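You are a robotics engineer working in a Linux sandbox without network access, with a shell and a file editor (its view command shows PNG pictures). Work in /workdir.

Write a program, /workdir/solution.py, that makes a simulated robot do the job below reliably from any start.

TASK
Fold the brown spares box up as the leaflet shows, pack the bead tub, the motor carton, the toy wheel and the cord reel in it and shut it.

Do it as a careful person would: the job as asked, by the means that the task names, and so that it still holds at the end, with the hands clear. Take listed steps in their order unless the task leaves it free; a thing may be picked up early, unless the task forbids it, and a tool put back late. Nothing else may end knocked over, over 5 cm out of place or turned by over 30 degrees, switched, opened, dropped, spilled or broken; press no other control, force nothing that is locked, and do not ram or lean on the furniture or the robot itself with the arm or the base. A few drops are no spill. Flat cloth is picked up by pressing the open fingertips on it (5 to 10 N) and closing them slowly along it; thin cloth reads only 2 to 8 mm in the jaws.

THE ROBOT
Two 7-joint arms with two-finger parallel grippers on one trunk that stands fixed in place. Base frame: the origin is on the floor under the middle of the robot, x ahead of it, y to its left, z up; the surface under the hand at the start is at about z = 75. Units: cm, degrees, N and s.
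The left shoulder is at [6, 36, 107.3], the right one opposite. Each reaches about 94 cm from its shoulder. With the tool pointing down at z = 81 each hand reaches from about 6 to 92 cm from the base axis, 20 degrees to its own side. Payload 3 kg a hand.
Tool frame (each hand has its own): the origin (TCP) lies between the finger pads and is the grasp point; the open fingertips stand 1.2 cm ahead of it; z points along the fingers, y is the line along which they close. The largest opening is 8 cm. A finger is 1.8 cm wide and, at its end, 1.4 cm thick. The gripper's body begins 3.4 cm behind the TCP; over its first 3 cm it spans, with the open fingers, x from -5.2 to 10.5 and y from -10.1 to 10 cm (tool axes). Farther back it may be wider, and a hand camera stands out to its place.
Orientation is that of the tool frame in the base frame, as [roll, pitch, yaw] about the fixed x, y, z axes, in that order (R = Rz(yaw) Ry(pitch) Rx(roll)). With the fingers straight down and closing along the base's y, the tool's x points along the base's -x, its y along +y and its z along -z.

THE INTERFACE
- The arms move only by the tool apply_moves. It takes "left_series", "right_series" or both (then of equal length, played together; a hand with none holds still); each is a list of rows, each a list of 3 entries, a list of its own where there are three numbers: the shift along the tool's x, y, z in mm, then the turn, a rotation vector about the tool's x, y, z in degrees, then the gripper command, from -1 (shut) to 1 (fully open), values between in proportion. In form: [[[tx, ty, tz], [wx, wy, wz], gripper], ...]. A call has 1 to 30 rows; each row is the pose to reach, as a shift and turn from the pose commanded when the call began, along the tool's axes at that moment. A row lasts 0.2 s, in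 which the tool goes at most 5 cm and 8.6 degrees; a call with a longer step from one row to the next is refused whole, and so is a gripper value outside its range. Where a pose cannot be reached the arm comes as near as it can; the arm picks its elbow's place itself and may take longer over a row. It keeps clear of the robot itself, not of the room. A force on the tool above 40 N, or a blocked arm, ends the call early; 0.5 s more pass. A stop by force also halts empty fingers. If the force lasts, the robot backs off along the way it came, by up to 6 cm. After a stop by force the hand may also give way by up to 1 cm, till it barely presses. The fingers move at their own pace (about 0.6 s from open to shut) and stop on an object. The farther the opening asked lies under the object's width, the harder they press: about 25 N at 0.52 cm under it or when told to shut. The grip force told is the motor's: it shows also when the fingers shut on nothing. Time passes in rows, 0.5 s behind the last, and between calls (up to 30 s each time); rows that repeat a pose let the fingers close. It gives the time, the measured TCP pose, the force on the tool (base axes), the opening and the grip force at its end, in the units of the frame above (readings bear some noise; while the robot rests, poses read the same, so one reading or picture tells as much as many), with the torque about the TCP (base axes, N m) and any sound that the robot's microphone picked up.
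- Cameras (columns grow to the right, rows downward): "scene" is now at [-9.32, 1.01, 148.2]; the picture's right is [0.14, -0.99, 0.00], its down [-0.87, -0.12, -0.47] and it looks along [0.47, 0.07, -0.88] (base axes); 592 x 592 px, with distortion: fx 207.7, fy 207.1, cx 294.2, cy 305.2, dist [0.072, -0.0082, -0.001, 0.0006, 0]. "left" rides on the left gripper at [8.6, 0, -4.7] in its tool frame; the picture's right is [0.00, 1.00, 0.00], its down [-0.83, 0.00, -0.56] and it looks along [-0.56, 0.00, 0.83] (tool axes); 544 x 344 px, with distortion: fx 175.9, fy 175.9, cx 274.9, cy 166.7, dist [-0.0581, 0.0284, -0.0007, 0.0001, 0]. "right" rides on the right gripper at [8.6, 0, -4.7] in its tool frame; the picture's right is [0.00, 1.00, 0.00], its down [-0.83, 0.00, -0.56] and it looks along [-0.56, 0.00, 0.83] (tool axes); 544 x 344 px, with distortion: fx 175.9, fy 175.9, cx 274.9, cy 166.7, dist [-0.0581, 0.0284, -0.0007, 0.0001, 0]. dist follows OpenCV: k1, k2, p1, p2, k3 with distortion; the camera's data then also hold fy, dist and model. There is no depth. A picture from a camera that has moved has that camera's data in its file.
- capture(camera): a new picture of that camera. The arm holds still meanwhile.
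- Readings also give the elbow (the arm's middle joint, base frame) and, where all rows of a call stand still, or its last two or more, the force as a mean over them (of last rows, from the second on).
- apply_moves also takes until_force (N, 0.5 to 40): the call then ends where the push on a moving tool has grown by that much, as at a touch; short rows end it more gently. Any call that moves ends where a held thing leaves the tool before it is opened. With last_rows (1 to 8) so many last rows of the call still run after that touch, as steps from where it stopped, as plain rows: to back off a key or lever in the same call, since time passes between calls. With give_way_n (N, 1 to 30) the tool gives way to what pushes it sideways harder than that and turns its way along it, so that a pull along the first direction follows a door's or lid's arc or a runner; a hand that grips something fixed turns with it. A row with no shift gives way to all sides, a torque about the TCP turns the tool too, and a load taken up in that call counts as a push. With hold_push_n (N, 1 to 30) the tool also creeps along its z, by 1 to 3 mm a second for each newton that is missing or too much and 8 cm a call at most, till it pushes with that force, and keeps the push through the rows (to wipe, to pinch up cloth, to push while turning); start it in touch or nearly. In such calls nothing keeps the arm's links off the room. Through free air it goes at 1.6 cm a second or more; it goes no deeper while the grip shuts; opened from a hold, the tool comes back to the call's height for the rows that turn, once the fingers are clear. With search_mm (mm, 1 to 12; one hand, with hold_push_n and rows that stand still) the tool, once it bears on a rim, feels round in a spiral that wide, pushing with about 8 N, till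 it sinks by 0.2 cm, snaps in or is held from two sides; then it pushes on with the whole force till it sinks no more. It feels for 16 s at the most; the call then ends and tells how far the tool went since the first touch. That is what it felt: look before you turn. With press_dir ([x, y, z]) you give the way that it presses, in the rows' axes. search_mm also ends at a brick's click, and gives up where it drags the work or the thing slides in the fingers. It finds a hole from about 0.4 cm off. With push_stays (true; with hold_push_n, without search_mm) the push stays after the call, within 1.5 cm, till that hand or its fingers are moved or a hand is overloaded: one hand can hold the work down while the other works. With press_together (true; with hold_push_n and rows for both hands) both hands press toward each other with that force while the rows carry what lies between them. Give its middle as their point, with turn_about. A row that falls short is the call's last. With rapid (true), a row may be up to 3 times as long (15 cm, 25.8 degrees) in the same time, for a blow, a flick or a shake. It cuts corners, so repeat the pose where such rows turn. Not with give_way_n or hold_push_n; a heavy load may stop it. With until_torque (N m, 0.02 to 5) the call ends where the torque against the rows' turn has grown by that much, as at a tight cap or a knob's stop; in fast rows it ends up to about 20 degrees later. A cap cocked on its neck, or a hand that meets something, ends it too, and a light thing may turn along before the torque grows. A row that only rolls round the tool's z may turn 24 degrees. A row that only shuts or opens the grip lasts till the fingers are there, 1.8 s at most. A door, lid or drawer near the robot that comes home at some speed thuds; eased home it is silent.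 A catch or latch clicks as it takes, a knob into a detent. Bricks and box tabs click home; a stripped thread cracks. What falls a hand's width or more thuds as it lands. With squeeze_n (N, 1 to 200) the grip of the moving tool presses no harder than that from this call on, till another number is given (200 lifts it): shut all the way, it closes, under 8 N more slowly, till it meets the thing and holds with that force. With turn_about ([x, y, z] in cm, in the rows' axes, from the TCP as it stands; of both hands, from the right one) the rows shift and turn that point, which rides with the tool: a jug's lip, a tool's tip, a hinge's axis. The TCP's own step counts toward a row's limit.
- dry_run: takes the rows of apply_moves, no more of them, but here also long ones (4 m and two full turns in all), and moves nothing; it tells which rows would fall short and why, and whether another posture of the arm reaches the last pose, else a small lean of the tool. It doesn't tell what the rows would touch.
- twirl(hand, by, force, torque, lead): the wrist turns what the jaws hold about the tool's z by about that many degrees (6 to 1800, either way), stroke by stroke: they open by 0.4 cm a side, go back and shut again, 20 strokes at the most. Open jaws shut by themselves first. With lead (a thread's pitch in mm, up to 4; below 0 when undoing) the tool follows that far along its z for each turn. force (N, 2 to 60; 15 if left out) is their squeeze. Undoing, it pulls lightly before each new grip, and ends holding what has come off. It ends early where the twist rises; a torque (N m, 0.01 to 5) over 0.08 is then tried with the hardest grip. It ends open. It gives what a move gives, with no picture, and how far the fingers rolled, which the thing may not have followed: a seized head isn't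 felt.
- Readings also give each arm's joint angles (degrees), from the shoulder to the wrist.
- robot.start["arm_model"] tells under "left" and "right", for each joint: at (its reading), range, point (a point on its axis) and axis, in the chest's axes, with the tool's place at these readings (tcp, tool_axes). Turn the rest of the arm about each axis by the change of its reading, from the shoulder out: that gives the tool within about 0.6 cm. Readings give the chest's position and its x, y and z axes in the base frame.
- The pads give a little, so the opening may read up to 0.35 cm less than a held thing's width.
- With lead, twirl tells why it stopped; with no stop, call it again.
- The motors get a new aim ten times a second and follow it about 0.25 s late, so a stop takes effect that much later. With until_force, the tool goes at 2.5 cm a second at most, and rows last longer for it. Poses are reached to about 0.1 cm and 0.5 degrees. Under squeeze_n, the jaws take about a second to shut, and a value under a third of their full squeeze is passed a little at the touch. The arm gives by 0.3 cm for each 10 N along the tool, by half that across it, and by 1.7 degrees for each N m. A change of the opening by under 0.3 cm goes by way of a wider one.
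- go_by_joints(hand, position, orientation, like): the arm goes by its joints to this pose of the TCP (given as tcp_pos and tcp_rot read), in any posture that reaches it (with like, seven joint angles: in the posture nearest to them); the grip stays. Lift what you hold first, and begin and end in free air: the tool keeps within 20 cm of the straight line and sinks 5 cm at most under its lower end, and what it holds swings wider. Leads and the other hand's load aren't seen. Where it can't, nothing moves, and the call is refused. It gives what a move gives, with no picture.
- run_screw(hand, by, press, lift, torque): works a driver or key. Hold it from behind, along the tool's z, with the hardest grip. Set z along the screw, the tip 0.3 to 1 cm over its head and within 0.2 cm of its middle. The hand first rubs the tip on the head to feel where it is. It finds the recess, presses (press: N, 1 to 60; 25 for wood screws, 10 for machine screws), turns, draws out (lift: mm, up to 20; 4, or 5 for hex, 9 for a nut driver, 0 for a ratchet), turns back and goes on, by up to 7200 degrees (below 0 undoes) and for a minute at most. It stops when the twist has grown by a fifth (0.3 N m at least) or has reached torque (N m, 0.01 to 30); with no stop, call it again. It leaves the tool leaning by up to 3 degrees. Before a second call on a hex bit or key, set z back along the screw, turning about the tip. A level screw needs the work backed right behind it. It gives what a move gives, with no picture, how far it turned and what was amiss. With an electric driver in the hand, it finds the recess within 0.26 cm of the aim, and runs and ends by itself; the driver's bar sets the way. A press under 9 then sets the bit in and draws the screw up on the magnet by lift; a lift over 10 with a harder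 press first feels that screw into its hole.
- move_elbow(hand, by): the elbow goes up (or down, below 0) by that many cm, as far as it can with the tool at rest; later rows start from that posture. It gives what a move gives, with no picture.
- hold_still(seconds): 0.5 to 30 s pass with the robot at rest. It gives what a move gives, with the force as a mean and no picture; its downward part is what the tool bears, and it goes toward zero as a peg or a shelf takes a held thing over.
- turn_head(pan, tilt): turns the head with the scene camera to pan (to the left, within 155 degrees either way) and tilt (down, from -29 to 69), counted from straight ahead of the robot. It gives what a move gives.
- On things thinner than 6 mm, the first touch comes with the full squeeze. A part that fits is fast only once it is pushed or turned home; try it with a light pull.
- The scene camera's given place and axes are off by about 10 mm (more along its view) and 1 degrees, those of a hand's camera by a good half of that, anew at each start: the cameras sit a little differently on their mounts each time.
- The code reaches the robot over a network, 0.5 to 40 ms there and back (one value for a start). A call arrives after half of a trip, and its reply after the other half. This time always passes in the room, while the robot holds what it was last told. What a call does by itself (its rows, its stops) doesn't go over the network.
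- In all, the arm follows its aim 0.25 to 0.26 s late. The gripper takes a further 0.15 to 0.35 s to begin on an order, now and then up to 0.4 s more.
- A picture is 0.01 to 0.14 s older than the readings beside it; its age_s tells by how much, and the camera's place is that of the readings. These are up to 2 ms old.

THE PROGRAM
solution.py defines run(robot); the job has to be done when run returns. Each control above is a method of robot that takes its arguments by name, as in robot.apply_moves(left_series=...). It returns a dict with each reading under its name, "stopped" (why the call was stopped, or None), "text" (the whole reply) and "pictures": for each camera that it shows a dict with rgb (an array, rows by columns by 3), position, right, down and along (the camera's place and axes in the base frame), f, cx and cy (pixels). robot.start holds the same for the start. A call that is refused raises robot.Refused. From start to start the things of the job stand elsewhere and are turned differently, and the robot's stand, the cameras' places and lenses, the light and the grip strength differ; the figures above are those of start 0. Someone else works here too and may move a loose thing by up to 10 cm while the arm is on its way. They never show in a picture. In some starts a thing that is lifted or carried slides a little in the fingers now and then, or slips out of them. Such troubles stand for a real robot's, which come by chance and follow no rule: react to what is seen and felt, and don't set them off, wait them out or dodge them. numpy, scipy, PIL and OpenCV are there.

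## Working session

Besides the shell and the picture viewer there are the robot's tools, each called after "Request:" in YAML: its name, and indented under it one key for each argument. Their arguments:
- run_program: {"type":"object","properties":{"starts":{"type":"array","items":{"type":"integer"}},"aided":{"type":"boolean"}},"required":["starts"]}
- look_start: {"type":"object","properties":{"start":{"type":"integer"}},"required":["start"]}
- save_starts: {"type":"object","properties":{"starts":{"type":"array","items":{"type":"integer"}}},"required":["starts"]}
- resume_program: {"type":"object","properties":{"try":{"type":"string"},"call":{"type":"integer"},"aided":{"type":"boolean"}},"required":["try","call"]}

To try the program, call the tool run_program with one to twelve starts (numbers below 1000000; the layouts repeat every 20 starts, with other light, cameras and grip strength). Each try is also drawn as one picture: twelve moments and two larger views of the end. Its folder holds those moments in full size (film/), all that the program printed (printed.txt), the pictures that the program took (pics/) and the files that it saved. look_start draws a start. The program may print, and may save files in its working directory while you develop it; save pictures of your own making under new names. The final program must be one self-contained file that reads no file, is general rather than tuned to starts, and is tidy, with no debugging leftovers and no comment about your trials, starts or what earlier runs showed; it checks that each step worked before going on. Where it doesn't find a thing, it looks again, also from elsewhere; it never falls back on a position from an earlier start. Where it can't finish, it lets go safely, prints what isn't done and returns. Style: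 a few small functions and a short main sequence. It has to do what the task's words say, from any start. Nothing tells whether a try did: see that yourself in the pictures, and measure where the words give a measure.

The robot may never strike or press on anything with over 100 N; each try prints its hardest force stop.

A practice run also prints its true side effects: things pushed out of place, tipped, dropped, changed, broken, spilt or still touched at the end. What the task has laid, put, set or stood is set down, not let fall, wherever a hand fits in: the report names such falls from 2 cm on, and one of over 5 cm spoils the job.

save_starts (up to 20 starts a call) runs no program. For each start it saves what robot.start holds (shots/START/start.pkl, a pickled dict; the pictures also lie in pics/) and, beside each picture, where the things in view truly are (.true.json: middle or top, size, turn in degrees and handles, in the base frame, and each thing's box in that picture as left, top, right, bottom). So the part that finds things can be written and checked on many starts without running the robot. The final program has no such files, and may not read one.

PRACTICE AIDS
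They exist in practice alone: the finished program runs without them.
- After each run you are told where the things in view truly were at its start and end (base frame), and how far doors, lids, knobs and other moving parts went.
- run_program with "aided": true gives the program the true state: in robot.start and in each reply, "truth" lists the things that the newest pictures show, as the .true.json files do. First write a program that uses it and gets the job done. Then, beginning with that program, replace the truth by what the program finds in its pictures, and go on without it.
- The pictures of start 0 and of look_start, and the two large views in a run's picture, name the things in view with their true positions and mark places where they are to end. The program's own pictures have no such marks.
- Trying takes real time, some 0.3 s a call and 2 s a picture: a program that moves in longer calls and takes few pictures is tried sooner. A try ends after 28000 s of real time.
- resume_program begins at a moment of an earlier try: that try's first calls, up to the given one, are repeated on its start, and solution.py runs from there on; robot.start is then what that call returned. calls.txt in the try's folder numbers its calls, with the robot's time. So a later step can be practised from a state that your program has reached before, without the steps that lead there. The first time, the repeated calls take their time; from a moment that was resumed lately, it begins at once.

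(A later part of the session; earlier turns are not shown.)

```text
truly, parts that move: brown spares box wall top turns from 90 (shut) to 0 (open) degrees: -0 at the start, -0.2 to 81.6 on the way, 78.9 at the end; brown spares box inner wall turns from 90 (shut) to 0 (open) degrees: -0 at the start, -0 to 124.4 on the way, 100.1 at the end; brown spares box front wall turns from 90 (shut) to 0 (open) degrees: -0 at the start, -0 to 90.6 on the way, 89.6 at the end; brown spares box left front ear turns from 90 (shut) to 0 (open) degrees: -0 at the start, -11.4 to 149.7 on the way, 89.6 at the end; brown spares box left side turns from 90 (shut) to 0 (open) degrees: -0 at the start, -0 to 141.7 on the way, 89.4 at the end; brown spares box right front ear turns from 90 (shut) to 0 (open) degrees: -0 at the start, -22 to 150.2 on the way, 89.6 at the end; brown spares box right side turns from 90 (shut) to 0 (open) degrees: -0 at the start, -0 to 144.1 on the way, 90 at the end; brown spares box lid turns from 90 (shut) to 0 (open) degrees: 0 at the start, -1.2 to 93.1 on the way, 93.1 at the end

start 208: the program ran to its end; ended at 821 s after 484 calls; force stops 0; side effects: none; picture: runs/100_start208/film.png
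truly, at the start (base frame, cm): brown spares box middle [50.3, -0.7, 75.1], turned -162.0 degrees; bead tub middle [47.4, 36.8, 76.3], turned 86.0 degrees; brown spares box inside top [50.3, -0.9, 75.3], turned -162.0 degrees; motor carton middle [53.0, 29.0, 76.3], turned 117.0 degrees; toy wheel middle [63.1, -49.3, 76.0], turned -92.0 degrees; cord reel middle [61.7, -37.5, 76.3], turned 33.0 degrees; brown spares box right lid wing middle [47.2, -24.3, 75.1], turned to 0.0 degrees (shut 90.0, open 0.0); brown spares box lid flap middle [59.9, -30.2, 75.1], turned to 0.0 degrees (shut 90.0, open 0.0); brown spares box lid middle [56.8, -20.8, 75.1], turned to 0.0 degrees (shut 90.0, open 0.0); brown spares box left front ear middle [57.7, 13.0, 75.1], turned to -0.0 degrees (shut 90.0, open 0.0); brown spares box wall top middle [46.0, 12.4, 75.1], turned to -0.0 degrees (shut 90.0, open 0.0); brown spares box front wall middle [46.9, 9.6, 75.1], turned to -0.0 degrees (shut 90.0, open 0.0); brown spares box inner wall middle [45.0, 15.2, 75.1], turned to -0.0 degrees (shut 90.0, open 0.0); brown spares box right back ear middle [42.9, -14.5, 75.1], turned to 0.0 degrees (shut 90.0, open 0.0); brown spares box left side middle [61.0, 2.8, 75.1], turned to -0.0 degrees (shut 90.0, open 0.0); brown spares box back wall middle [53.6, -11.0, 75.1], turned to -0.0 degrees (shut 90.0, open 0.0)
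truly, at the end (base frame, cm): brown spares box middle [50.2, 0.2, 75.1], turned -180.0 degrees; brown spares box wall top middle [50.2, 8.0, 80.5], turned to 78.2 degrees (shut 90.0, open 0.0); brown spares box lid flap middle [50.2, 7.2, 78.1], turned to 86.9 degrees (shut 90.0, open 0.0); brown spares box inner wall middle [50.2, 7.7, 78.0], turned to 100.9 degrees (shut 90.0, open 0.0); brown spares box front wall middle [50.2, 8.4, 77.8], turned to 89.6 degrees (shut 90.0, open 0.0); brown spares box right front ear middle [44.4, 8.0, 77.8], turned to 89.6 degrees (shut 90.0, open 0.0); brown spares box lid middle [50.2, -0.5, 80.4], turned to 92.8 degrees (shut 90.0, open 0.0); brown spares box right lid wing middle [42.3, -0.2, 78.3], turned to 98.1 degrees (shut 90.0, open 0.0); brown spares box right side middle [41.5, 0.2, 77.8], turned to 89.3 degrees (shut 90.0, open 0.0); brown spares box back wall middle [50.2, -8.1, 77.8], turned to 87.7 degrees (shut 90.0, open 0.0); brown spares box left side middle [58.8, 0.2, 77.8], turned to 89.3 degrees (shut 90.0, open 0.0); brown spares box right back ear middle [44.4, -7.7, 77.8], turned to 89.6 degrees (shut 90.0, open 0.0); leaflet middle [81.8, -7.3, 88.3], turned -93.0 degrees
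truly, parts that move: brown spares box right lid wing turns from 90 (shut) to 0 (open) degrees: 0 at the start, 0 to 172 on the way, 98.1 at the end; brown spares box lid flap turns from 90 (shut) to 0 (open) degrees: 0 at the start, 0 to 109.4 on the way, 86.9 at the end; brown spares box lid turns from 90 (shut) to 0 (open) degrees: 0 at the start, -1.3 to 92.8 on the way, 92.8 at the end; brown spares box left front ear turns from 90 (shut) to 0 (open) degrees: -0 at the start, -12.2 to 148.3 on the way, 89.6 at the end; brown spares box wall top turns from 90 (shut) to 0 (open) degrees: -0 at the start, -0.2 to 80.1 on the way, 78.2 at the end; brown spares box front wall turns from 90 (shut) to 0 (open) degrees: -0 at the start, -0.2 to 90.5 on the way, 89.6 at the end; brown spares box inner wall turns from 90 (shut) to 0 (open) degrees: -0 at the start, -0 to 125.5 on the way, 100.9 at the end; brown spares box right back ear turns from 90 (shut) to 0 (open) degrees: 0 at the start, -23.3 to 150.8 on the way, 89.6 at the end

start 210: the program ran to its end; ended at 828 s after 487 calls; force stops 0; side effects: none; picture: runs/100_start210/film.png
truly, at the start (base frame, cm): brown spares box middle [58.1, 2.8, 75.1], turned -171.0 degrees; bead tub middle [45.7, 29.5, 76.3], turned 27.0 degrees; brown spares box inside top [58.1, 2.7, 75.3], turned -171.0 degrees; motor carton middle [57.0, 36.5, 76.3], turned 45.0 degrees; toy wheel middle [44.3, -29.3, 76.0], turned -90.0 degrees; cord reel middle [62.5, -39.3, 76.3], turned -102.0 degrees; brown spares box right lid wing middle [51.3, -19.9, 75.1], turned to 0.0 degrees (shut 90.0, open 0.0); brown spares box lid flap middle [62.8, -27.8, 75.1], turned to 0.0 degrees (shut 90.0, open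 0.0); brown spares box lid middle [61.3, -18.0, 75.1], turned to 0.0 degrees (shut 90.0, open 0.0); brown spares box right back ear middle [48.6, -9.5, 75.1], turned to 0.0 degrees (shut 90.0, open 0.0); brown spares box inner wall middle [55.5, 19.4, 75.1], turned to -0.0 degrees (shut 90.0, open 0.0); brown spares box left lid wing middle [71.5, -16.8, 75.1], turned to 0.0 degrees (shut 90.0, open 0.0); brown spares box back wall middle [59.7, -7.9, 75.1], turned to -0.0 degrees (shut 90.0, open 0.0); brown spares box wall top middle [56.0, 16.5, 75.1], turned to -0.0 degrees (shut 90.0, open 0.0); brown spares box front wall middle [56.4, 13.5, 75.1], turned to -0.0 degrees (shut 90.0, open 0.0); brown spares box left front ear middle [67.6, 15.2, 75.1], turned to -0.0 degrees (shut 90.0, open 0.0)
truly, at the end (base frame, cm): brown spares box middle [50.3, -0.2, 75.1], turned 180.0 degrees; brown spares box wall top middle [50.3, 7.6, 80.5], turned to 77.8 degrees (shut 90.0, open 0.0); brown spares box inner wall middle [50.3, 7.2, 78.0], turned to 101.2 degrees (shut 90.0, open 0.0); brown spares box front wall middle [50.3, 7.9, 77.8], turned to 89.6 degrees (shut 90.0, open 0.0); brown spares box lid flap middle [50.3, 6.8, 78.0], turned to 86.6 degrees (shut 90.0, open 0.0); brown spares box right front ear middle [44.6, 7.6, 77.8], turned to 89.6 degrees (shut 90.0, open 0.0); brown spares box lid middle [50.3, -0.9, 80.3], turned to 93.2 degrees (shut 90.0, open 0.0); brown spares box right lid wing middle [42.4, -0.6, 78.3], turned to 98.5 degrees (shut 90.0, open 0.0); brown spares box right side middle [41.6, -0.2, 77.8], turned to 89.5 degrees (shut 90.0, open 0.0); brown spares box back wall middle [50.2, -8.5, 77.8], turned to 87.7 degrees (shut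 90.0, open 0.0); brown spares box left side middle [58.9, -0.3, 77.8], turned to 89.4 degrees (shut 90.0, open 0.0); brown spares box right back ear middle [44.5, -8.1, 77.8], turned to 89.5 degrees (shut 90.0, open 0.0); leaflet middle [87.7, -11.2, 88.3], turned -75.0 degrees
truly, parts that move: brown spares box right lid wing turns from 90 (shut) to 0 (open) degrees: 0 at the start, 0 to 172 on the way, 98.5 at the end; brown spares box lid flap turns from 90 (shut) to 0 (open) degrees: 0 at the start, 0 to 110.5 on the way, 86.6 at the end; brown spares box lid turns from 90 (shut) to 0 (open) degrees: 0 at the start, -1.1 to 93.2 on the way, 93.2 at the end; brown spares box right back ear turns from 90 (shut) to 0 (open) degrees: 0 at the start, -26 to 149.8 on the way, 89.5 at the end; brown spares box inner wall turns from 90 (shut) to 0 (open) degrees: -0 at the start, -0 to 125.7 on the way, 101.2 at the end; brown spares box left lid wing turns from 90 (shut) to 0 (open) degrees: 0 at the start, 0 to 172 on the way, 98.3 at the end; brown spares box back wall turns from 90 (shut) to 0 (open) degrees: -0 at the start, -0.6 to 90.5 on the way, 87.7 at the end; brown spares box wall top turns from 90 (shut) to 0 (open) degrees: -0 at the start, -0.2 to 80.9 on the way, 77.8 at the end

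start 211: the program ran to its end; ended at 822 s after 487 calls; force stops 0; side effects: none; picture: runs/100_start211/film.png
truly, at the start (base frame, cm): brown spares box middle [55.9, -7.4, 75.1], turned -18.0 degrees; bead tub middle [55.6, 40.2, 76.3], turned 173.0 degrees; brown spares box inside top [55.9, -7.2, 75.3], turned -18.0 degrees; motor carton middle [46.2, 26.1, 76.3], turned 65.0 degrees; toy wheel middle [49.9, -43.4, 76.0], turned -94.0 degrees; cord reel middle [39.4, -24.0, 76.3], turned 57.0 degrees; brown spares box lid flap middle [65.6, 22.0, 75.1], turned to 0.0 degrees (shut 90.0, open 0.0); brown spares box left lid wing middle [52.9, 16.2, 75.1], turned to 0.0 degrees (shut 90.0, open 0.0); brown spares box lid middle [62.5, 12.7, 75.1], turned to 0.0 degrees (shut 90.0, open 0.0); brown spares box inner wall middle [50.6, -23.3, 75.1], turned to -0.0 degrees (shut 90.0, open 0.0); brown spares box wall top middle [51.5, -20.5, 75.1], turned to -0.0 degrees (shut 90.0, open 0.0); brown spares box right front ear middle [63.2, -21.2, 75.1], turned to -0.0 degrees (shut 90.0, open 0.0); brown spares box front wall middle [52.5, -17.7, 75.1], turned to -0.0 degrees (shut 90.0, open 0.0); brown spares box right lid wing middle [72.3, 9.8, 75.1], turned to 0.0 degrees (shut 90.0, open 0.0); brown spares box left back ear middle [48.5, 6.4, 75.1], turned to 0.0 degrees (shut 90.0, open 0.0); brown spares box back wall middle [59.3, 2.9, 75.1], turned to -0.0 degrees (shut 90.0, open 0.0)
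truly, at the end (base frame, cm): brown spares box middle [50.5, 0.1, 75.1], turned 0.0 degrees; brown spares box wall top middle [50.5, -7.7, 80.5], turned to 78.5 degrees (shut 90.0, open 0.0); brown spares box inner wall middle [50.5, -7.4, 78.0], turned to 100.6 degrees (shut 90.0, open 0.0); brown spares box front wall middle [50.5, -8.1, 77.8], turned to 89.6 degrees (shut 90.0, open 0.0); brown spares box lid flap middle [50.5, -6.9, 77.9], turned to 86.4 degrees (shut 90.0, open 0.0); brown spares box left front ear middle [44.8, -7.7, 77.8], turned to 89.6 degrees (shut 90.0, open 0.0); brown spares box lid middle [50.5, 0.8, 80.3], turned to 93.5 degrees (shut 90.0, open 0.0); brown spares box left lid wing middle [42.7, 0.5, 78.3], turned to 99.6 degrees (shut 90.0, open 0.0); brown spares box left side middle [41.9, 0.1, 77.8], turned to 89.5 degrees (shut 90.0, open 0.0); brown spares box back wall middle [50.5, 8.4, 77.8], turned to 87.7 degrees (shut 90.0, open 0.0); brown spares box right side middle [59.2, 0.1, 77.8], turned to 89.5 degrees (shut 90.0, open 0.0); brown spares box left back ear middle [44.8, 7.9, 77.8], turned to 89.5 degrees (shut 90.0, open 0.0); leaflet middle [86.2, -13.7, 88.3], turned -94.0 degrees
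truly, parts that move: brown spares box lid flap turns from 90 (shut) to 0 (open) degrees: 0 at the start, 0 to 110.7 on the way, 86.4 at the end; brown spares box left lid wing turns from 90 (shut) to 0 (open) degrees: 0 at the start, 0 to 172 on the way, 99.6 at the end; brown spares box lid turns from 90 (shut) to 0 (open) degrees: 0 at the start, -1.1 to 93.5 on the way, 93.5 at the end; brown spares box inner wall turns from 90 (shut) to 0 (open) degrees: -0 at the start, -0 to 125.3 on the way, 100.6 at the end; brown spares box wall top turns from 90 (shut) to 0 (open) degrees: -0 at the start, -0.2 to 80.7 on the way, 78.5 at the end; brown spares box right front ear turns from 90 (shut) to 0 (open) degrees: -0 at the start, -12 to 151.2 on the way, 89.6 at the end; brown spares box front wall turns from 90 (shut) to 0 (open) degrees: -0 at the start, -1.1 to 90.5 on the way, 89.6 at the end; brown spares box right lid wing turns from 90 (shut) to 0 (open) degrees: 0 at the start, 0 to 172 on the way, 98.6 at the end

start 213: the program ran to its end; ended at 253 s after 173 calls; force stops 0; side effects: none; picture: runs/100_start213/film.png
truly, at the start (base frame, cm): brown spares box middle [64.6, 3.9, 75.1], turned -164.0 degrees; bead tub middle [60.3, 41.7, 76.3], turned 115.0 degrees; brown spares box inside top [64.7, 3.7, 75.3], turned -164.0 degrees; motor carton middle [68.7, 37.8, 76.3], turned 131.0 degrees; toy wheel middle [70.2, -40.2, 76.0], turned 99.0 degrees; cord reel middle [52.7, -32.7, 76.3], turned 135.0 degrees; brown spares box right lid wing middle [60.5, -19.5, 75.1], turned to 0.0 degrees (shut 90.0, open 0.0); brown spares box inner wall middle [60.1, 20.0, 75.1], turned to -0.0 degrees (shut 90.0, open 0.0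); brown spares box wall top middle [60.9, 17.2, 75.1], turned to -0.0 degrees (shut 90.0, open 0.0); brown spares box right front ear middle [50.8, 11.2, 75.1], turned to -0.0 degrees (shut 90.0, open 0.0); brown spares box right back ear middle [56.6, -9.5, 75.1], turned to 0.0 degrees (shut 90.0, open 0.0); brown spares box front wall middle [61.7, 14.3, 75.1], turned to -0.0 degrees (shut 90.0, open 0.0); brown spares box lid middle [70.3, -16.5, 75.1], turned to 0.0 degrees (shut 90.0, open 0.0); brown spares box right side middle [53.7, 0.9, 75.1], turned to -0.0 degrees (shut 90.0, open 0.0); brown spares box left front ear middle [72.6, 17.3, 75.1], turned to -0.0 degrees (shut 90.0, open 0.0); brown spares box lid flap middle [72.9, -26.0, 75.1], turned to 0.0 degrees (shut 90.0, open 0.0)
truly, at the end (base frame, cm): brown spares box middle [56.8, 6.0, 75.1], turned -179.0 degrees; bead tub middle [60.2, 49.1, 76.3], turned 116.0 degrees; brown spares box inside top [56.8, 5.8, 75.3], turned -179.0 degrees; motor carton middle [68.2, 53.3, 76.3], turned 131.0 degrees; toy wheel middle [68.3, -49.0, 76.0], turned 99.0 degrees; cord reel middle [52.4, -48.6, 76.3], turned 135.0 degrees; brown spares box right front ear middle [47.2, 16.4, 77.8], turned to -9.7 degrees (shut 90.0, open 0.0); brown spares box right lid wing middle [47.1, -15.7, 75.2], turned to 0.0 degrees (shut 90.0, open 0.0); brown spares box lid middle [57.3, -15.2, 75.2], turned to -0.0 degrees (shut 90.0, open 0.0); brown spares box right back ear middle [47.7, -5.0, 77.8], turned to -9.7 degrees (shut 90.0, open 0.0); brown spares box front wall middle [56.5, 16.8, 75.2], turned to 0.3 degrees (shut 90.0, open 0.0); brown spares box wall top middle [56.5, 19.8, 75.2], turned to -0.0 degrees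 (shut 90.0, open 0.0); brown spares box inner wall middle [56.4, 22.7, 75.2], turned to 0.1 degrees (shut 90.0, open 0.0); brown spares box lid flap middle [57.5, -25.0, 75.1], turned to 0.0 degrees (shut 90.0, open 0.0); brown spares box right side middle [47.9, 5.7, 77.8], turned to 85.9 degrees (shut 90.0, open 0.0); brown spares box left front ear middle [67.8, 17.0, 75.7], turned to 0.4 degrees (shut 90.0, open 0.0)
truly, parts that move: brown spares box right lid wing turns from 90 (shut) to 0 (open) degrees: 0 at the start, 0 to 0 on the way, 0 at the end; brown spares box inner wall turns from 90 (shut) to 0 (open) degrees: -0 at the start, -0 to 0.1 on the way, 0.1 at the end; brown spares box wall top turns from 90 (shut) to 0 (open) degrees: -0 at the start, -0 to -0 on the way, -0 at the end; brown spares box right front ear turns from 90 (shut) to 0 (open) degrees: -0 at the start, -22.4 to -0 on the way, -9.7 at the end; brown spares box right back ear turns from 90 (shut) to 0 (open) degrees: 0 at the start, -22.3 to 0 on the way, -9.7 at the end; brown spares box front wall turns from 90 (shut) to 0 (open) degrees: -0 at the start, -0 to 1.2 on the way, 0.3 at the end; brown spares box lid turns from 90 (shut) to 0 (open) degrees: 0 at the start, 0 to 0.1 on the way, -0 at the end; brown spares box right side turns from 90 (shut) to 0 (open) degrees: -0 at the start, -0.2 to 144.2 on the way, 85.9 at the end
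Stopped because it found no way there; nothing moved. Not done: raise near side, raise far side, fold front ears, fold back ears, raise front, roll front, raise back, fold flap, turn lid to robot, fold wings, pack, turn lid aside, shut lid
```

```bash
cd /workdir && cat src/d_arms.py && cat src/g_main.py
```

```text
# ---------------------------------------------------------------- moving

class Arms:
    """Both hands. A waypoint is (point, tool axes, opening); None keeps what was there."""

    def __init__(self, robot):
        self.robot, self.readings = robot, dict(robot.start)
        self.aim = {hand: (*self.pose(hand), self.width(hand)) for hand in HANDS}
        self.tints, self.mounts = {}, {hand: np.zeros(6) for hand in HANDS}
        self.bench_edge, self.heard = None, ''

    def pose(self, hand):
        turn = Rotation.from_euler('xyz', self.readings[hand + '_tcp_rot'], degrees=True)
        return vec(self.readings[hand + '_tcp_pos']), turn.as_matrix()

    def width(self, hand):
        return min(self.readings[hand + '_width'], 8)

    def force(self, hand):
        return vec(self.readings[hand + '_ft_force'])

    def note(self, reply, touching=()):
        """Take in a reply; after a stop the aims are where the hands stand."""
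        self.readings.update(reply)
        self.heard += reply['text'].partition('heard:')[2].partition('\n')[0]
        if reply['stopped']:
            for hand in HANDS if 'measured one' in reply['text'] else touching:
                self.aim[hand] = *self.pose(hand), self.aim[hand][2]
        return reply['stopped']

    def rows(self, paths, speed, turn):
        """The paths cut into steps of 0.2 s, each a waypoint for every hand that moves."""
        rows = [{hand: self.aim[hand] for hand in paths}]
        for goals in zip(*paths.values()):
            legs = {}
            for hand, goal in zip(paths, goals):
                start = rows[-1][hand]
                point, axes, opening = (a if b is None else b for a, b in zip(start, goal))
                swing = Rotation.from_matrix(start[1].T @ axes).as_rotvec(degrees=True)
                legs[hand] = start, point - start[0], swing, opening
            seconds = max(max(np.linalg.norm(shift) / speed, np.linalg.norm(swing) / turn)
                          for _, shift, swing, _ in legs.values())
            for k in np.linspace(0, 1, int(seconds / 0.2) + 2)[1:]:
                rows.append({hand: (start[0] + k * shift, start[1] @ Rotation.from_rotvec(
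                    k * swing, degrees=True).as_matrix(), opening)
                    for hand, (start, shift, swing, opening) in legs.items()})
        return rows[1:]

    def relative(self, hand, waypoint):
        (origin, axes, _), (point, new_axes, opening) = self.aim[hand], waypoint
        swing = Rotation.from_matrix(axes.T @ new_axes).as_rotvec(degrees=True)
        return [((point - origin) @ axes * 10).tolist(), swing.tolist(), float(opening / 4 - 1)]

    def move(self, paths, speed=20, turn=42, load=False, exact=True, **options):
        """Follow {hand: waypoints}. True if a touch, or the loss of a load, ended it early."""
        rows = self.rows(paths, speed, turn)
        while rows:
            batch = rows[:30]
            series = {f'{hand}_series': [self.relative(hand, row[hand]) for row in batch]
                      for hand in paths}
            self.aim.update(batch[-1])
            stopped = self.note(self.robot.apply_moves(**series, **options), paths)
            if stopped and 'left the tool' in stopped and not load:
                row = int(re.search(r'row (\d+)', stopped)[1])
                return self.move({hand: [r[hand] for r in rows[min(row, len(rows) - 1):]]
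                                  for hand in paths}, speed, turn, load, exact, **options)
            if stopped:
                expect('limit' not in stopped and 'blocked' not in stopped, 'a hand met something')
                return True
            for hand in paths:
                self.check_arrival(hand, exact)
            rows = rows[30:]
        return False

    def check_arrival(self, hand, exact):
        (point, axes), (aim_point, aim_axes, opening) = self.pose(hand), self.aim[hand]
        short = np.linalg.norm(point - aim_point) - 0.04 * np.linalg.norm(self.force(hand))
        if short > 0.8 or np.degrees(Rotation.from_matrix(axes.T @ aim_axes).magnitude()) > 7:
            self.aim[hand] = point, axes, opening
            expect(not exact, f'the {hand} arm did not reach its pose')

    def go(self, hand, *path, **options):
        return self.move({hand: path}, **options)

    def shift(self, hand, by, **options):
        return self.go(hand, (self.aim[hand][0] + by, None, None), **options)

    def grip(self, hand, opening, newtons=200):
        self.go(hand, (None, None, opening), squeeze_n=newtons)

    def wait(self, seconds):
        self.note(self.robot.hold_still(seconds=seconds))

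    def station(self, places, opening=8):
        """Take {hand: (point, camera direction)} fingers down, in the arms' natural posture."""
        self.move({hand: [(point, None, opening)] for hand, (point, _) in places.items()},
                  speed=24, exact=False)
        for hand, (point, camera) in places.items():
            axes = frame(-UP, camera)
            self.note(self.robot.go_by_joints(
                hand=hand, position=point.tolist(), like=[0, 0, 0, 130, 0, 50, 0],
                orientation=Rotation.from_matrix(axes).as_euler('xyz', degrees=True).tolist()))
            self.aim[hand] = point, axes, opening

    def rise(self, height, hands=HANDS):
        """Straight up to at least that height over the bench."""
        points = {hand: self.aim[hand][0] for hand in hands}
        self.move({hand: [(np.maximum(point, (-np.inf, -np.inf, BENCH + height)), None, None)]
                   for hand, point in points.items()}, exact=False)

    def look(self, hands=HANDS):
        views = []
        for hand in hands:
            picture = self.robot.capture(camera=hand)['pictures'][hand]
            views.append(View(picture, hand, self.tints.get(hand)))
            views[-1].mount, self.tints[hand] = self.mounts[hand], views[-1].bench_tint
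        return views


def overlook(arms, middle, height=26, apart=18):
    """A picture from each hand, the two side by side over that point."""
    arms.rise(height - 4)
    arms.station({hand: (vec(middle[0], middle[1] + s * apart, BENCH + height), -U)
                  for hand, s in HANDS.items()})
    return arms.look()


def survey(arms):
    """Find the blank and the bench's edge, and learn how the hand cameras sit."""
    for x in (38, 46, 32):
        views = overlook(arms, (x, 0), 37, 22)
        guesses = [find_blank(views, side) for side in (1, -1)]
        middle = np.mean([box.point(0, 6, 0) for box in guesses], axis=0)
        views += overlook(arms, middle - 3 * U)
        arms.move({hand: [(middle + (-5, 17 * s, 19), frame(-UP, rot(UP, -85 * s) @ -U), None)]
                   for hand, s in HANDS.items()})
        views += arms.look()
        box, _ = max((fit(views, box, calibrate=True) for box in guesses), key=lambda f: f[1])
        box, share = fit(views, box, calibrate=True)
        if share > 0.55:
            arms.mounts = {view.hand: view.mount for view in views}
            arms.bench_edge = find_edge(views[-2:])
            return box
    raise Stuck('the flat box was not found')


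def locate(arms, box, loose=()):
    """The box with its present place and crease angles, and the pictures that show it."""
    doubts = {name: 12 if name in loose else 3 for name in PANELS if name != 'floor'}
    for height in (26, 34, 30):
        views = overlook(arms, box.point(0, 6, 0) - 2 * U, height)
        found, share = fit(views, box, doubts)
        if share < 0.6:
            rough = search(views, box, 12, 1, np.arange(-90, 91, 6))
            found, share = max((found, share), fit(views, rough, doubts), key=lambda f: f[1])
        if share > 0.4:
            return found, views
    raise Stuck('the box was not found again')


def let_go(arms):
    """Set down what a hand carries, open the fingers and draw both hands back and up."""
    for hand in HANDS:
        point, axes = arms.pose(hand)
        with suppress(Stuck):
            if arms.width(hand) > 2.5 and arms.readings[hand + '_gripper_force'] > 3:
                arms.go(hand, (vec(*point[:2], BENCH + 1.5), None, None), until_force=3)
        with suppress(Stuck):
            arms.grip(hand, min(arms.width(hand) + 3.5, 8))
            arms.shift(hand, -5 * axes[:, 2], speed=5)
    with suppress(Stuck):
        arms.rise(22)


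# ---------------------------------------------------------------- the job

# Each step, the crease angles that it leaves once the card has sprung back, and their tolerance.
STEPS = [
    (clear_bench, {}, 0),
    (start_far_crease, {('side', -1): 13}, 8),
    (raise_near_side, {('side', 1): 86}, 8),
    (raise_far_side, {('side', -1): 85}, 10),
    (fold_front_ears, {('ear', 1, -1): 88, ('ear', -1, -1): 88}, 15),
    (fold_back_ears, {('ear', 1, 1): 88, ('ear', -1, 1): 88}, 15),
    (raise_front, {'front': 42}, 12),
    (roll_front, {'front': 90, 'top': 80, 'inner': 100}, 12),
    (raise_back, {'back': 41, 'lid': 7}, 10),
    (fold_flap, {'flap': 54}, 30),
    (turn_lid_to_robot, {}, 0),
    (fold_wings, {('wing', 1): 98, ('wing', -1): 98}, 12),
    (pack, {}, 0),
    (turn_lid_aside, {}, 0),
    (shut_lid, {'back': 88, 'lid': 91, 'flap': 88}, 6)]


def inspect(arms, box, folds):
    """The box as it is seen to be after a step that should have left these crease angles."""
    found, views = locate(arms, box.folded(folds), folds)
    unmoved = {name: box.folds[name] for name in folds
               if not borne_out(views, found, name, box.folds[name])}
    return locate(arms, found.folded(unmoved), folds)[0] if unmoved else found


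def perform(arms, box, step, folds, tolerance):
    """Do a step, look whether it took and repeat it if not. Returns the box as it then is."""
    for _ in range(3):
        try:
            box = inspect(arms, step(arms, box) or box, folds)
            expect(all(abs(box.folds[name] - folds[name]) < tolerance for name in folds),
                   'the card did not stay as it was folded')
            return box
        except Stuck as stuck:
            trouble = stuck
            let_go(arms)
            box = inspect(arms, box, folds)
    raise trouble


def run(robot):
    arms, todo = Arms(robot), list(STEPS)
    try:
        box = survey(arms)
        while todo:
            box = perform(arms, box, *todo[0])
            todo.pop(0)
    except (Stuck, robot.Refused) as trouble:
        with suppress(robot.Refused):
            let_go(arms)
        names = [step.__name__.replace('_', ' ') for step, _, _ in todo]
        print(f'Stopped because {trouble}. Not done:', ', '.join(names))
```

```bash
cd /workdir && ls; ls tries 2>/dev/null | tail; cat build.py; cat sheet.py
```

```text
base.py
build.py
core.py
dbg.py
e1.py
e2.py
e3.py
e4.py
e5.py
e6.py
edge0.py
edges.json
geo.py
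k1.py
k2.py
kin.py
lg.sh
lib.py
m.py
pics
poses.json
runs
sheet.py
shots
show.py
sm.sh
solution.py
solution_097.py
src
src_076
src_080
src_095
src_097
src_099
start0
steps.py
steps_old.py
t1.py
t10.py
t11.py
t12.py
t2.py
t3.py
t4.py
t5.py
t6.py
t7.py
t8.py
t9.py
v
# build.py [final | quiet | RUN CALL 'job body']
import sys,glob
src=''.join(open(f).read() for f in sorted(glob.glob('/workdir/src/*.py')))
a=sys.argv[1:]
if a[:1]!=['final']:
    src+=open('/workdir/dbg.py').read()
    if a[:1]==['quiet']: src+='VERBOSE=False\n'
    elif a:
        log=open(glob.glob(f'/workdir/runs/{a[0]}*/**/log.txt',recursive=True)[0]).read().split('\n')
        st=[l.split() for l in log if l.startswith('@@') and int(l.split()[1])<=int(a[1])][-1]
        src+=f"STATE={st[2]!r}; CALL={a[1]}\n"
        if a[2].startswith('@'):   # @first_step[:last_step]
            f,_,t=a[2][1:].partition(':')
            src+=f"N=[s[0].__name__ for s in STEPS]; STEPS=STEPS[N.index({f!r}):{'N.index(%r)+1'%t if t else ''}]\nsurvey=restore\n"
        else:
            src+="def _run(robot):\n    arms=Arms(robot); box=restore(arms)\n"+''.join('    '+l+'\n' for l in a[2].split('\n'))
open('/workdir/solution.py','w').write(src); compile(src,'s','exec')
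# sheet.py RUN : for each start, the last look into the open tray and the last look at the shut box
import sys,glob,re
from PIL import Image,ImageDraw
runs=sorted(glob.glob(f'/workdir/runs/{sys.argv[1]}_*'))
W,H=272,172
out=Image.new('RGB',(W*4,H*((len(runs)+1)//2)))
for i,r in enumerate(runs):
    pics=sorted(glob.glob(r+'/pics/*_left.png'),key=lambda f:int(re.search(r'(\d+)_left',f)[1]))
    for j,f in enumerate((pics[-2],pics[-1])):
        im=Image.open(f).convert('RGB').crop((20,0,360,215)).resize((W,H)); ImageDraw.Draw(im).text((3,H-12),r[-3:],fill='red')
        out.paste(im,((i%2*2+j)*W,i//2*H))
out.save('/workdir/v/sheet.png')
```

```bash
cd /workdir && ls runs | tail -12; for s in 213 227; do echo == $s; ls runs/100_start$s*; tail -8 runs/100_start$s*/calls.txt | cut -c1-420; done; cat dbg.py
```

```text
098_start207
099_start207
100_start200
100_start201
100_start202
100_start208
100_start210
100_start211
100_start213
100_start218
100_start227
100_start236
== 213
calls.txt
film
film.png
pics
printed.txt
solution.py
165 244.0 s apply_moves
166 245.8 s apply_moves
167 247.7 s apply_moves
168 248.5 s apply_moves
169 250.0 s apply_moves
170 250.8 s apply_moves
171 252.5 s apply_moves
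172 253.3 s apply_moves
== 227
calls.txt
film
film.png
pics
printed.txt
solution.py
337 629.8 s apply_moves
338 631.7 s apply_moves
339 634.3 s go_by_joints
340 635.0 s apply_moves
341 636.7 s apply_moves
342 637.4 s apply_moves
343 638.9 s apply_moves
344 639.6 s apply_moves

# ======== debugging wrapper (not part of the final program)
import sys, time, pickle, base64
np.set_printoptions(precision=1,suppress=True,linewidth=220)
SHORT={'left side':'LS','right side':'RS','left front ear':'LFE','right front ear':'RFE','left back ear':'LBE','right back ear':'RBE','front wall':'FW','wall top':'WT','inner wall':'IW','back wall':'BW','lid':'LID','left lid wing':'LW','right lid wing':'RW','lid flap':'FL'}
class Log:
    def __init__(s,robot): s.r=robot; s.start=robot.start; s.Refused=robot.Refused; s.n=0; s.T={}; s.box=None; s.last={}; s.shown={}; s.take(robot.start)
    def take(s,r):
        s.last={**s.last,**r}
        for t in r.get('truth',[]) or []: s.T[t['name'].replace('brown spares box ','')]=t
    def state(s):
        out={}
        for n,t in s.T.items():
            if n in SHORT: out[SHORT[n]]=f"{t['now']:.1f}" if n=='wall top' and t['now']>60 else f"{t['now']:.0f}"
            elif n=='brown spares box': out['box']=f"{t['centre']},{t['yaw']:.0f},{t['tilt']}".replace(' ','')
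            elif n=='leaflet': out['LEAF']=str(t['centre'][:2]).replace(' ','')
            elif n in THINGS: out[n.split()[1]]=f"{t['centre']},{t['tilt']}".replace(' ','')
        new=' '.join(f'{k}={v}' for k,v in sorted(out.items()) if s.shown.get(k)!=v and not (v.lstrip('-').isdigit() and k in s.shown and abs(float(v)-float(s.shown[k]))<2))
        for kv in new.split(): s.shown[kv.split('=')[0]]=kv.split('=')[1]
        return new
    def __getattr__(s,name):
        def call(**kw):
            f=sys._getframe(1)
            while f.f_code.co_name in ('move','go','shift','grip','wait','look','rise','<lambda>','<listcomp>','hold_down'): f=f.f_back
            r=getattr(s.r,name)(**kw); s.n+=1; s.take(r); L=s.last
            hands=[h for h in HANDS if h+'_series' in kw or kw.get('hand')==h]
            info=' '.join(f"{h[0].upper()}{(s.box.local(vec(L[h+'_tcp_pos'])) if s.box else vec(L[h+'_tcp_pos']))}f{np.linalg.norm(L[h+'_ft_force']):.0f}w{L[h+'_width']:.2f}" for h in hands)
            heard=r['text'].partition('heard:')[2].partition('\n')[0]
            line=f"{s.n} {f.f_code.co_name}:{f.f_lineno} {name[:3]} {' '.join(info.split())} {s.state()} {'HEARD'+heard if heard else ''} {'STOP '+r['stopped'][:110 if 'limit' not in r['stopped'] else 330] if r.get('stopped') else ''}"
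            if JOINTS: line+=' '+' '.join(str(np.round(L[h+'_joint angles']).astype(int).tolist()).replace(' ','') for h in hands)
            s.lines.append(line)
            if ('STOP' in line and 'as was asked' not in line and not ('left the tool' in line and 'set_down' not in line)) or (heard and 'click' not in heard): print(line)
            return r
        return call
    lines=[]
JOINTS=True
_fit,_locate,_survey,_spot=fit,locate,survey,spot
def fit(*a,**k):
    r=_fit(*a,**k); LOG.share=r[1]; return r
def report(tag,box,arms):
    t=LOG.T.get('brown spares box'); LOG.box=box
    err=vec(box.x-t['centre'][0],box.y-t['centre'][1],(box.yaw-t['yaw']+90)%180-90) if t else ''
    m={'FW':'front','WT':'top','IW':'inner','BW':'back','LID':'lid','FL':'flap'}
    for c,s in (('R',box.side),('L',-box.side)): m|={c+'S':('side',s),c+'W':('wing',s),c+'FE':('ear',s,-1),c+'BE':('ear',s,1)}
    tr={SHORT[n]:t['now'] for n,t in LOG.T.items() if n in SHORT}
    ch=' '.join(f"{k}{box.folds[v]:.0f}"+(f"/{tr[k]:.0f}" if k in tr else '') for k,v in m.items() if (k in tr and abs(tr[k]-box.folds[v])>5) or abs(box.folds[v]-LOG.__dict__.get('prev',{}).get(v,0))>8)
    LOG.prev=box.folds
    line=f"{LOG.n} {tag} {vec(box.x,box.y,box.yaw)} e{err} sh{LOG.share:.2f} {ch}"; LOG.lines.append('## '+line)
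    if VERBOSE: print(line)
    LOG.lines.append('@@ %d '%LOG.n+base64.b64encode(pickle.dumps((box.x,box.y,box.yaw,box.side,box.folds,arms.tints,arms.mounts,arms.bench_edge))).decode())
def locate(arms,*a,**k):
    r=_locate(arms,*a,**k); report('at',r[0],arms); LOG.views=r[1]; return r
def survey(arms):
    r=_survey(arms); report(f'edge {arms.bench_edge:.1f}',r,arms); return r
def spot(views,name,*a,**k):
    p=_spot(views,name,*a,**k); t=LOG.T.get(name)
    LOG.lines.append(f"## spot {name} {p} err {np.array2string(vec(*(p[:2]-t['centre'][:2]),(p[2]-t['yaw']+90)%180-90),precision=2) if t and p is not None else ''}"); return p
_Stuck_init=Stuck.__init__
def _init(s,m): _Stuck_init(s,m); LOG.lines.append('!! '+m); print(LOG.n,'!!',m)
Stuck.__init__=_init
_arr=Arms.check_arrival
def check_arrival(self,hand,exact):
    want=self.aim[hand]
    try: _arr(self,hand,exact)
    except Stuck:
        print('  short',want[0]-self.aim[hand][0],np.degrees(Rotation.from_matrix(want[1].T@self.aim[hand][1]).magnitude()).round(),LOG.lines[-2],[l for l in self.readings['text'].split('\n') if not l.startswith(('left','right','chest','head','t:'))])
        LOG.r.apply_moves(**{hand+'_series':[[[0,0,0],[0,0,0],self.aim[hand][2]/4-1]]}) if 0 else 0
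        print('  ',LOG.r.dry_run(**{hand+'_series':[[[0,0,0],[0,0,0],1],[[0,0,.1],[0,0,0],1]]})['text'],LOG.r.dry_run(**{hand+'_series':[self.relative(hand,want)]})['text'],self.readings['left_elbow'],self.readings['right_elbow']); raise
Arms.check_arrival=check_arrival
def votes_of(views,box,name,former):
    votes=[]
    for view in views:
        now,before=(silhouette(view,b,1) for b in (box,box.folded({name:former})))
        votes.extend(((view.brown>0.5)==now)[now!=before])
    return f"{name}:{len(votes)}/{np.mean(votes) if votes else -1:.2f}".replace(' ','').replace("'",'')
_borne,_perform,_likeness=borne_out,perform,likeness
def borne_out(views,box,name,former):
    LOG.lines.append('## vote+ '+votes_of(views,box,name,former)); return _borne(views,box,name,former)
def perform(arms,box,step,folds,tol):
    LOG.lines.append(f'## STEP {step.__name__} from {LOG.n}')
    if 'views' in LOG.__dict__:
        for name in folds: LOG.lines.append('## vote- '+votes_of(LOG.views,box.folded(folds),name,box.folds[name]))
    return _perform(arms,box,step,folds,tol)
def likeness(view,name,pixels):
    r=_likeness(view,name,pixels)
    if r.size<99: LOG.lines.append(f'## cling {name} {r[0]:.2f}' if r.size==1 else f'## there {name} {np.mean(r>0.55):.2f}')
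    return r
_run=run
def restore(arms):
    x,y,yaw,side,folds,arms.tints,arms.mounts,arms.bench_edge=pickle.loads(base64.b64decode(STATE)); LOG.box=Box(x,y,yaw,side,folds); LOG.prev=folds; LOG.n=CALL
    return LOG.box
def run(robot):
    global LOG
    LOG=Log(robot)
    try: _run(LOG)
    finally: open('log.txt','w').write('\n'.join(LOG.lines)+'\n')
VERBOSE=True
```

```bash
cd /workdir && python3 sheet.py 100; cat kin.py | head -60
```

```text
exec(''.join(open(f'/workdir/src/{f}.py').read() for f in ('a_head','b_vision','c_things','d_arms','e_fold','f_pack')))
import pickle
np.set_printoptions(precision=0,suppress=True,linewidth=220)
S=pickle.load(open('/workdir/shots/0/start.pkl','rb')); AM=S['arm_model']; CH=vec(S['chest position'])
def fk(h,q):
    m=AM[h]; R=np.eye(3); t=CH.copy(); ax=[];pt=[]
    for i in range(7):
        a=vec(m['axis'][i]); a/=np.linalg.norm(a); p=vec(m['point'][i]); ax.append(R@a); pt.append(R@p+t)
        Q=rot(a,q[i]-m['at'][i]); t=t+R@(p-Q@p); R=R@Q
    P=R@vec(m['tcp'])+t; A=R@vec(m['tool_axes']).T
    J=np.array([np.r_[np.cross(a,P-p)/30,a] for a,p in zip(ax,pt)]).T
    return P,A,J,pt
def ik(h,q,P,A,n=30):
    q=vec(q); rg=vec(AM[h]['range'])
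    for _ in range(n):
        p,a,J,_=fk(h,q); e=np.r_[(P-p)/30,Rotation.from_matrix(A@a.T).as_rotvec()]
        if np.linalg.norm(e)<1e-3: break
        e*=min(1,.3/np.linalg.norm(e))
        q=np.clip(q+np.degrees(J.T@np.linalg.solve(J@J.T+1e-4*np.eye(6),e)),rg[:,0]+2,rg[:,1]-2)
    return q,np.linalg.norm(e)
if __name__=='__main__':
    for h in HANDS: print(h,AM[h]['range']); print(fk(h,S[h+'_joint angles'])[:2])
    # swing from the logged posture
    box=Box(35.4,-.3,90,1); q=[6,22,18,131,122,30,-111]
    for a in list(span(45,112,10))+list(span(112,45,20)):
        q,e=ik('right',q,*wing(box,1,a,1.6,slope=35)[:2]); print(round(a),q,round(e,3),fk('right',q)[3][3])
```

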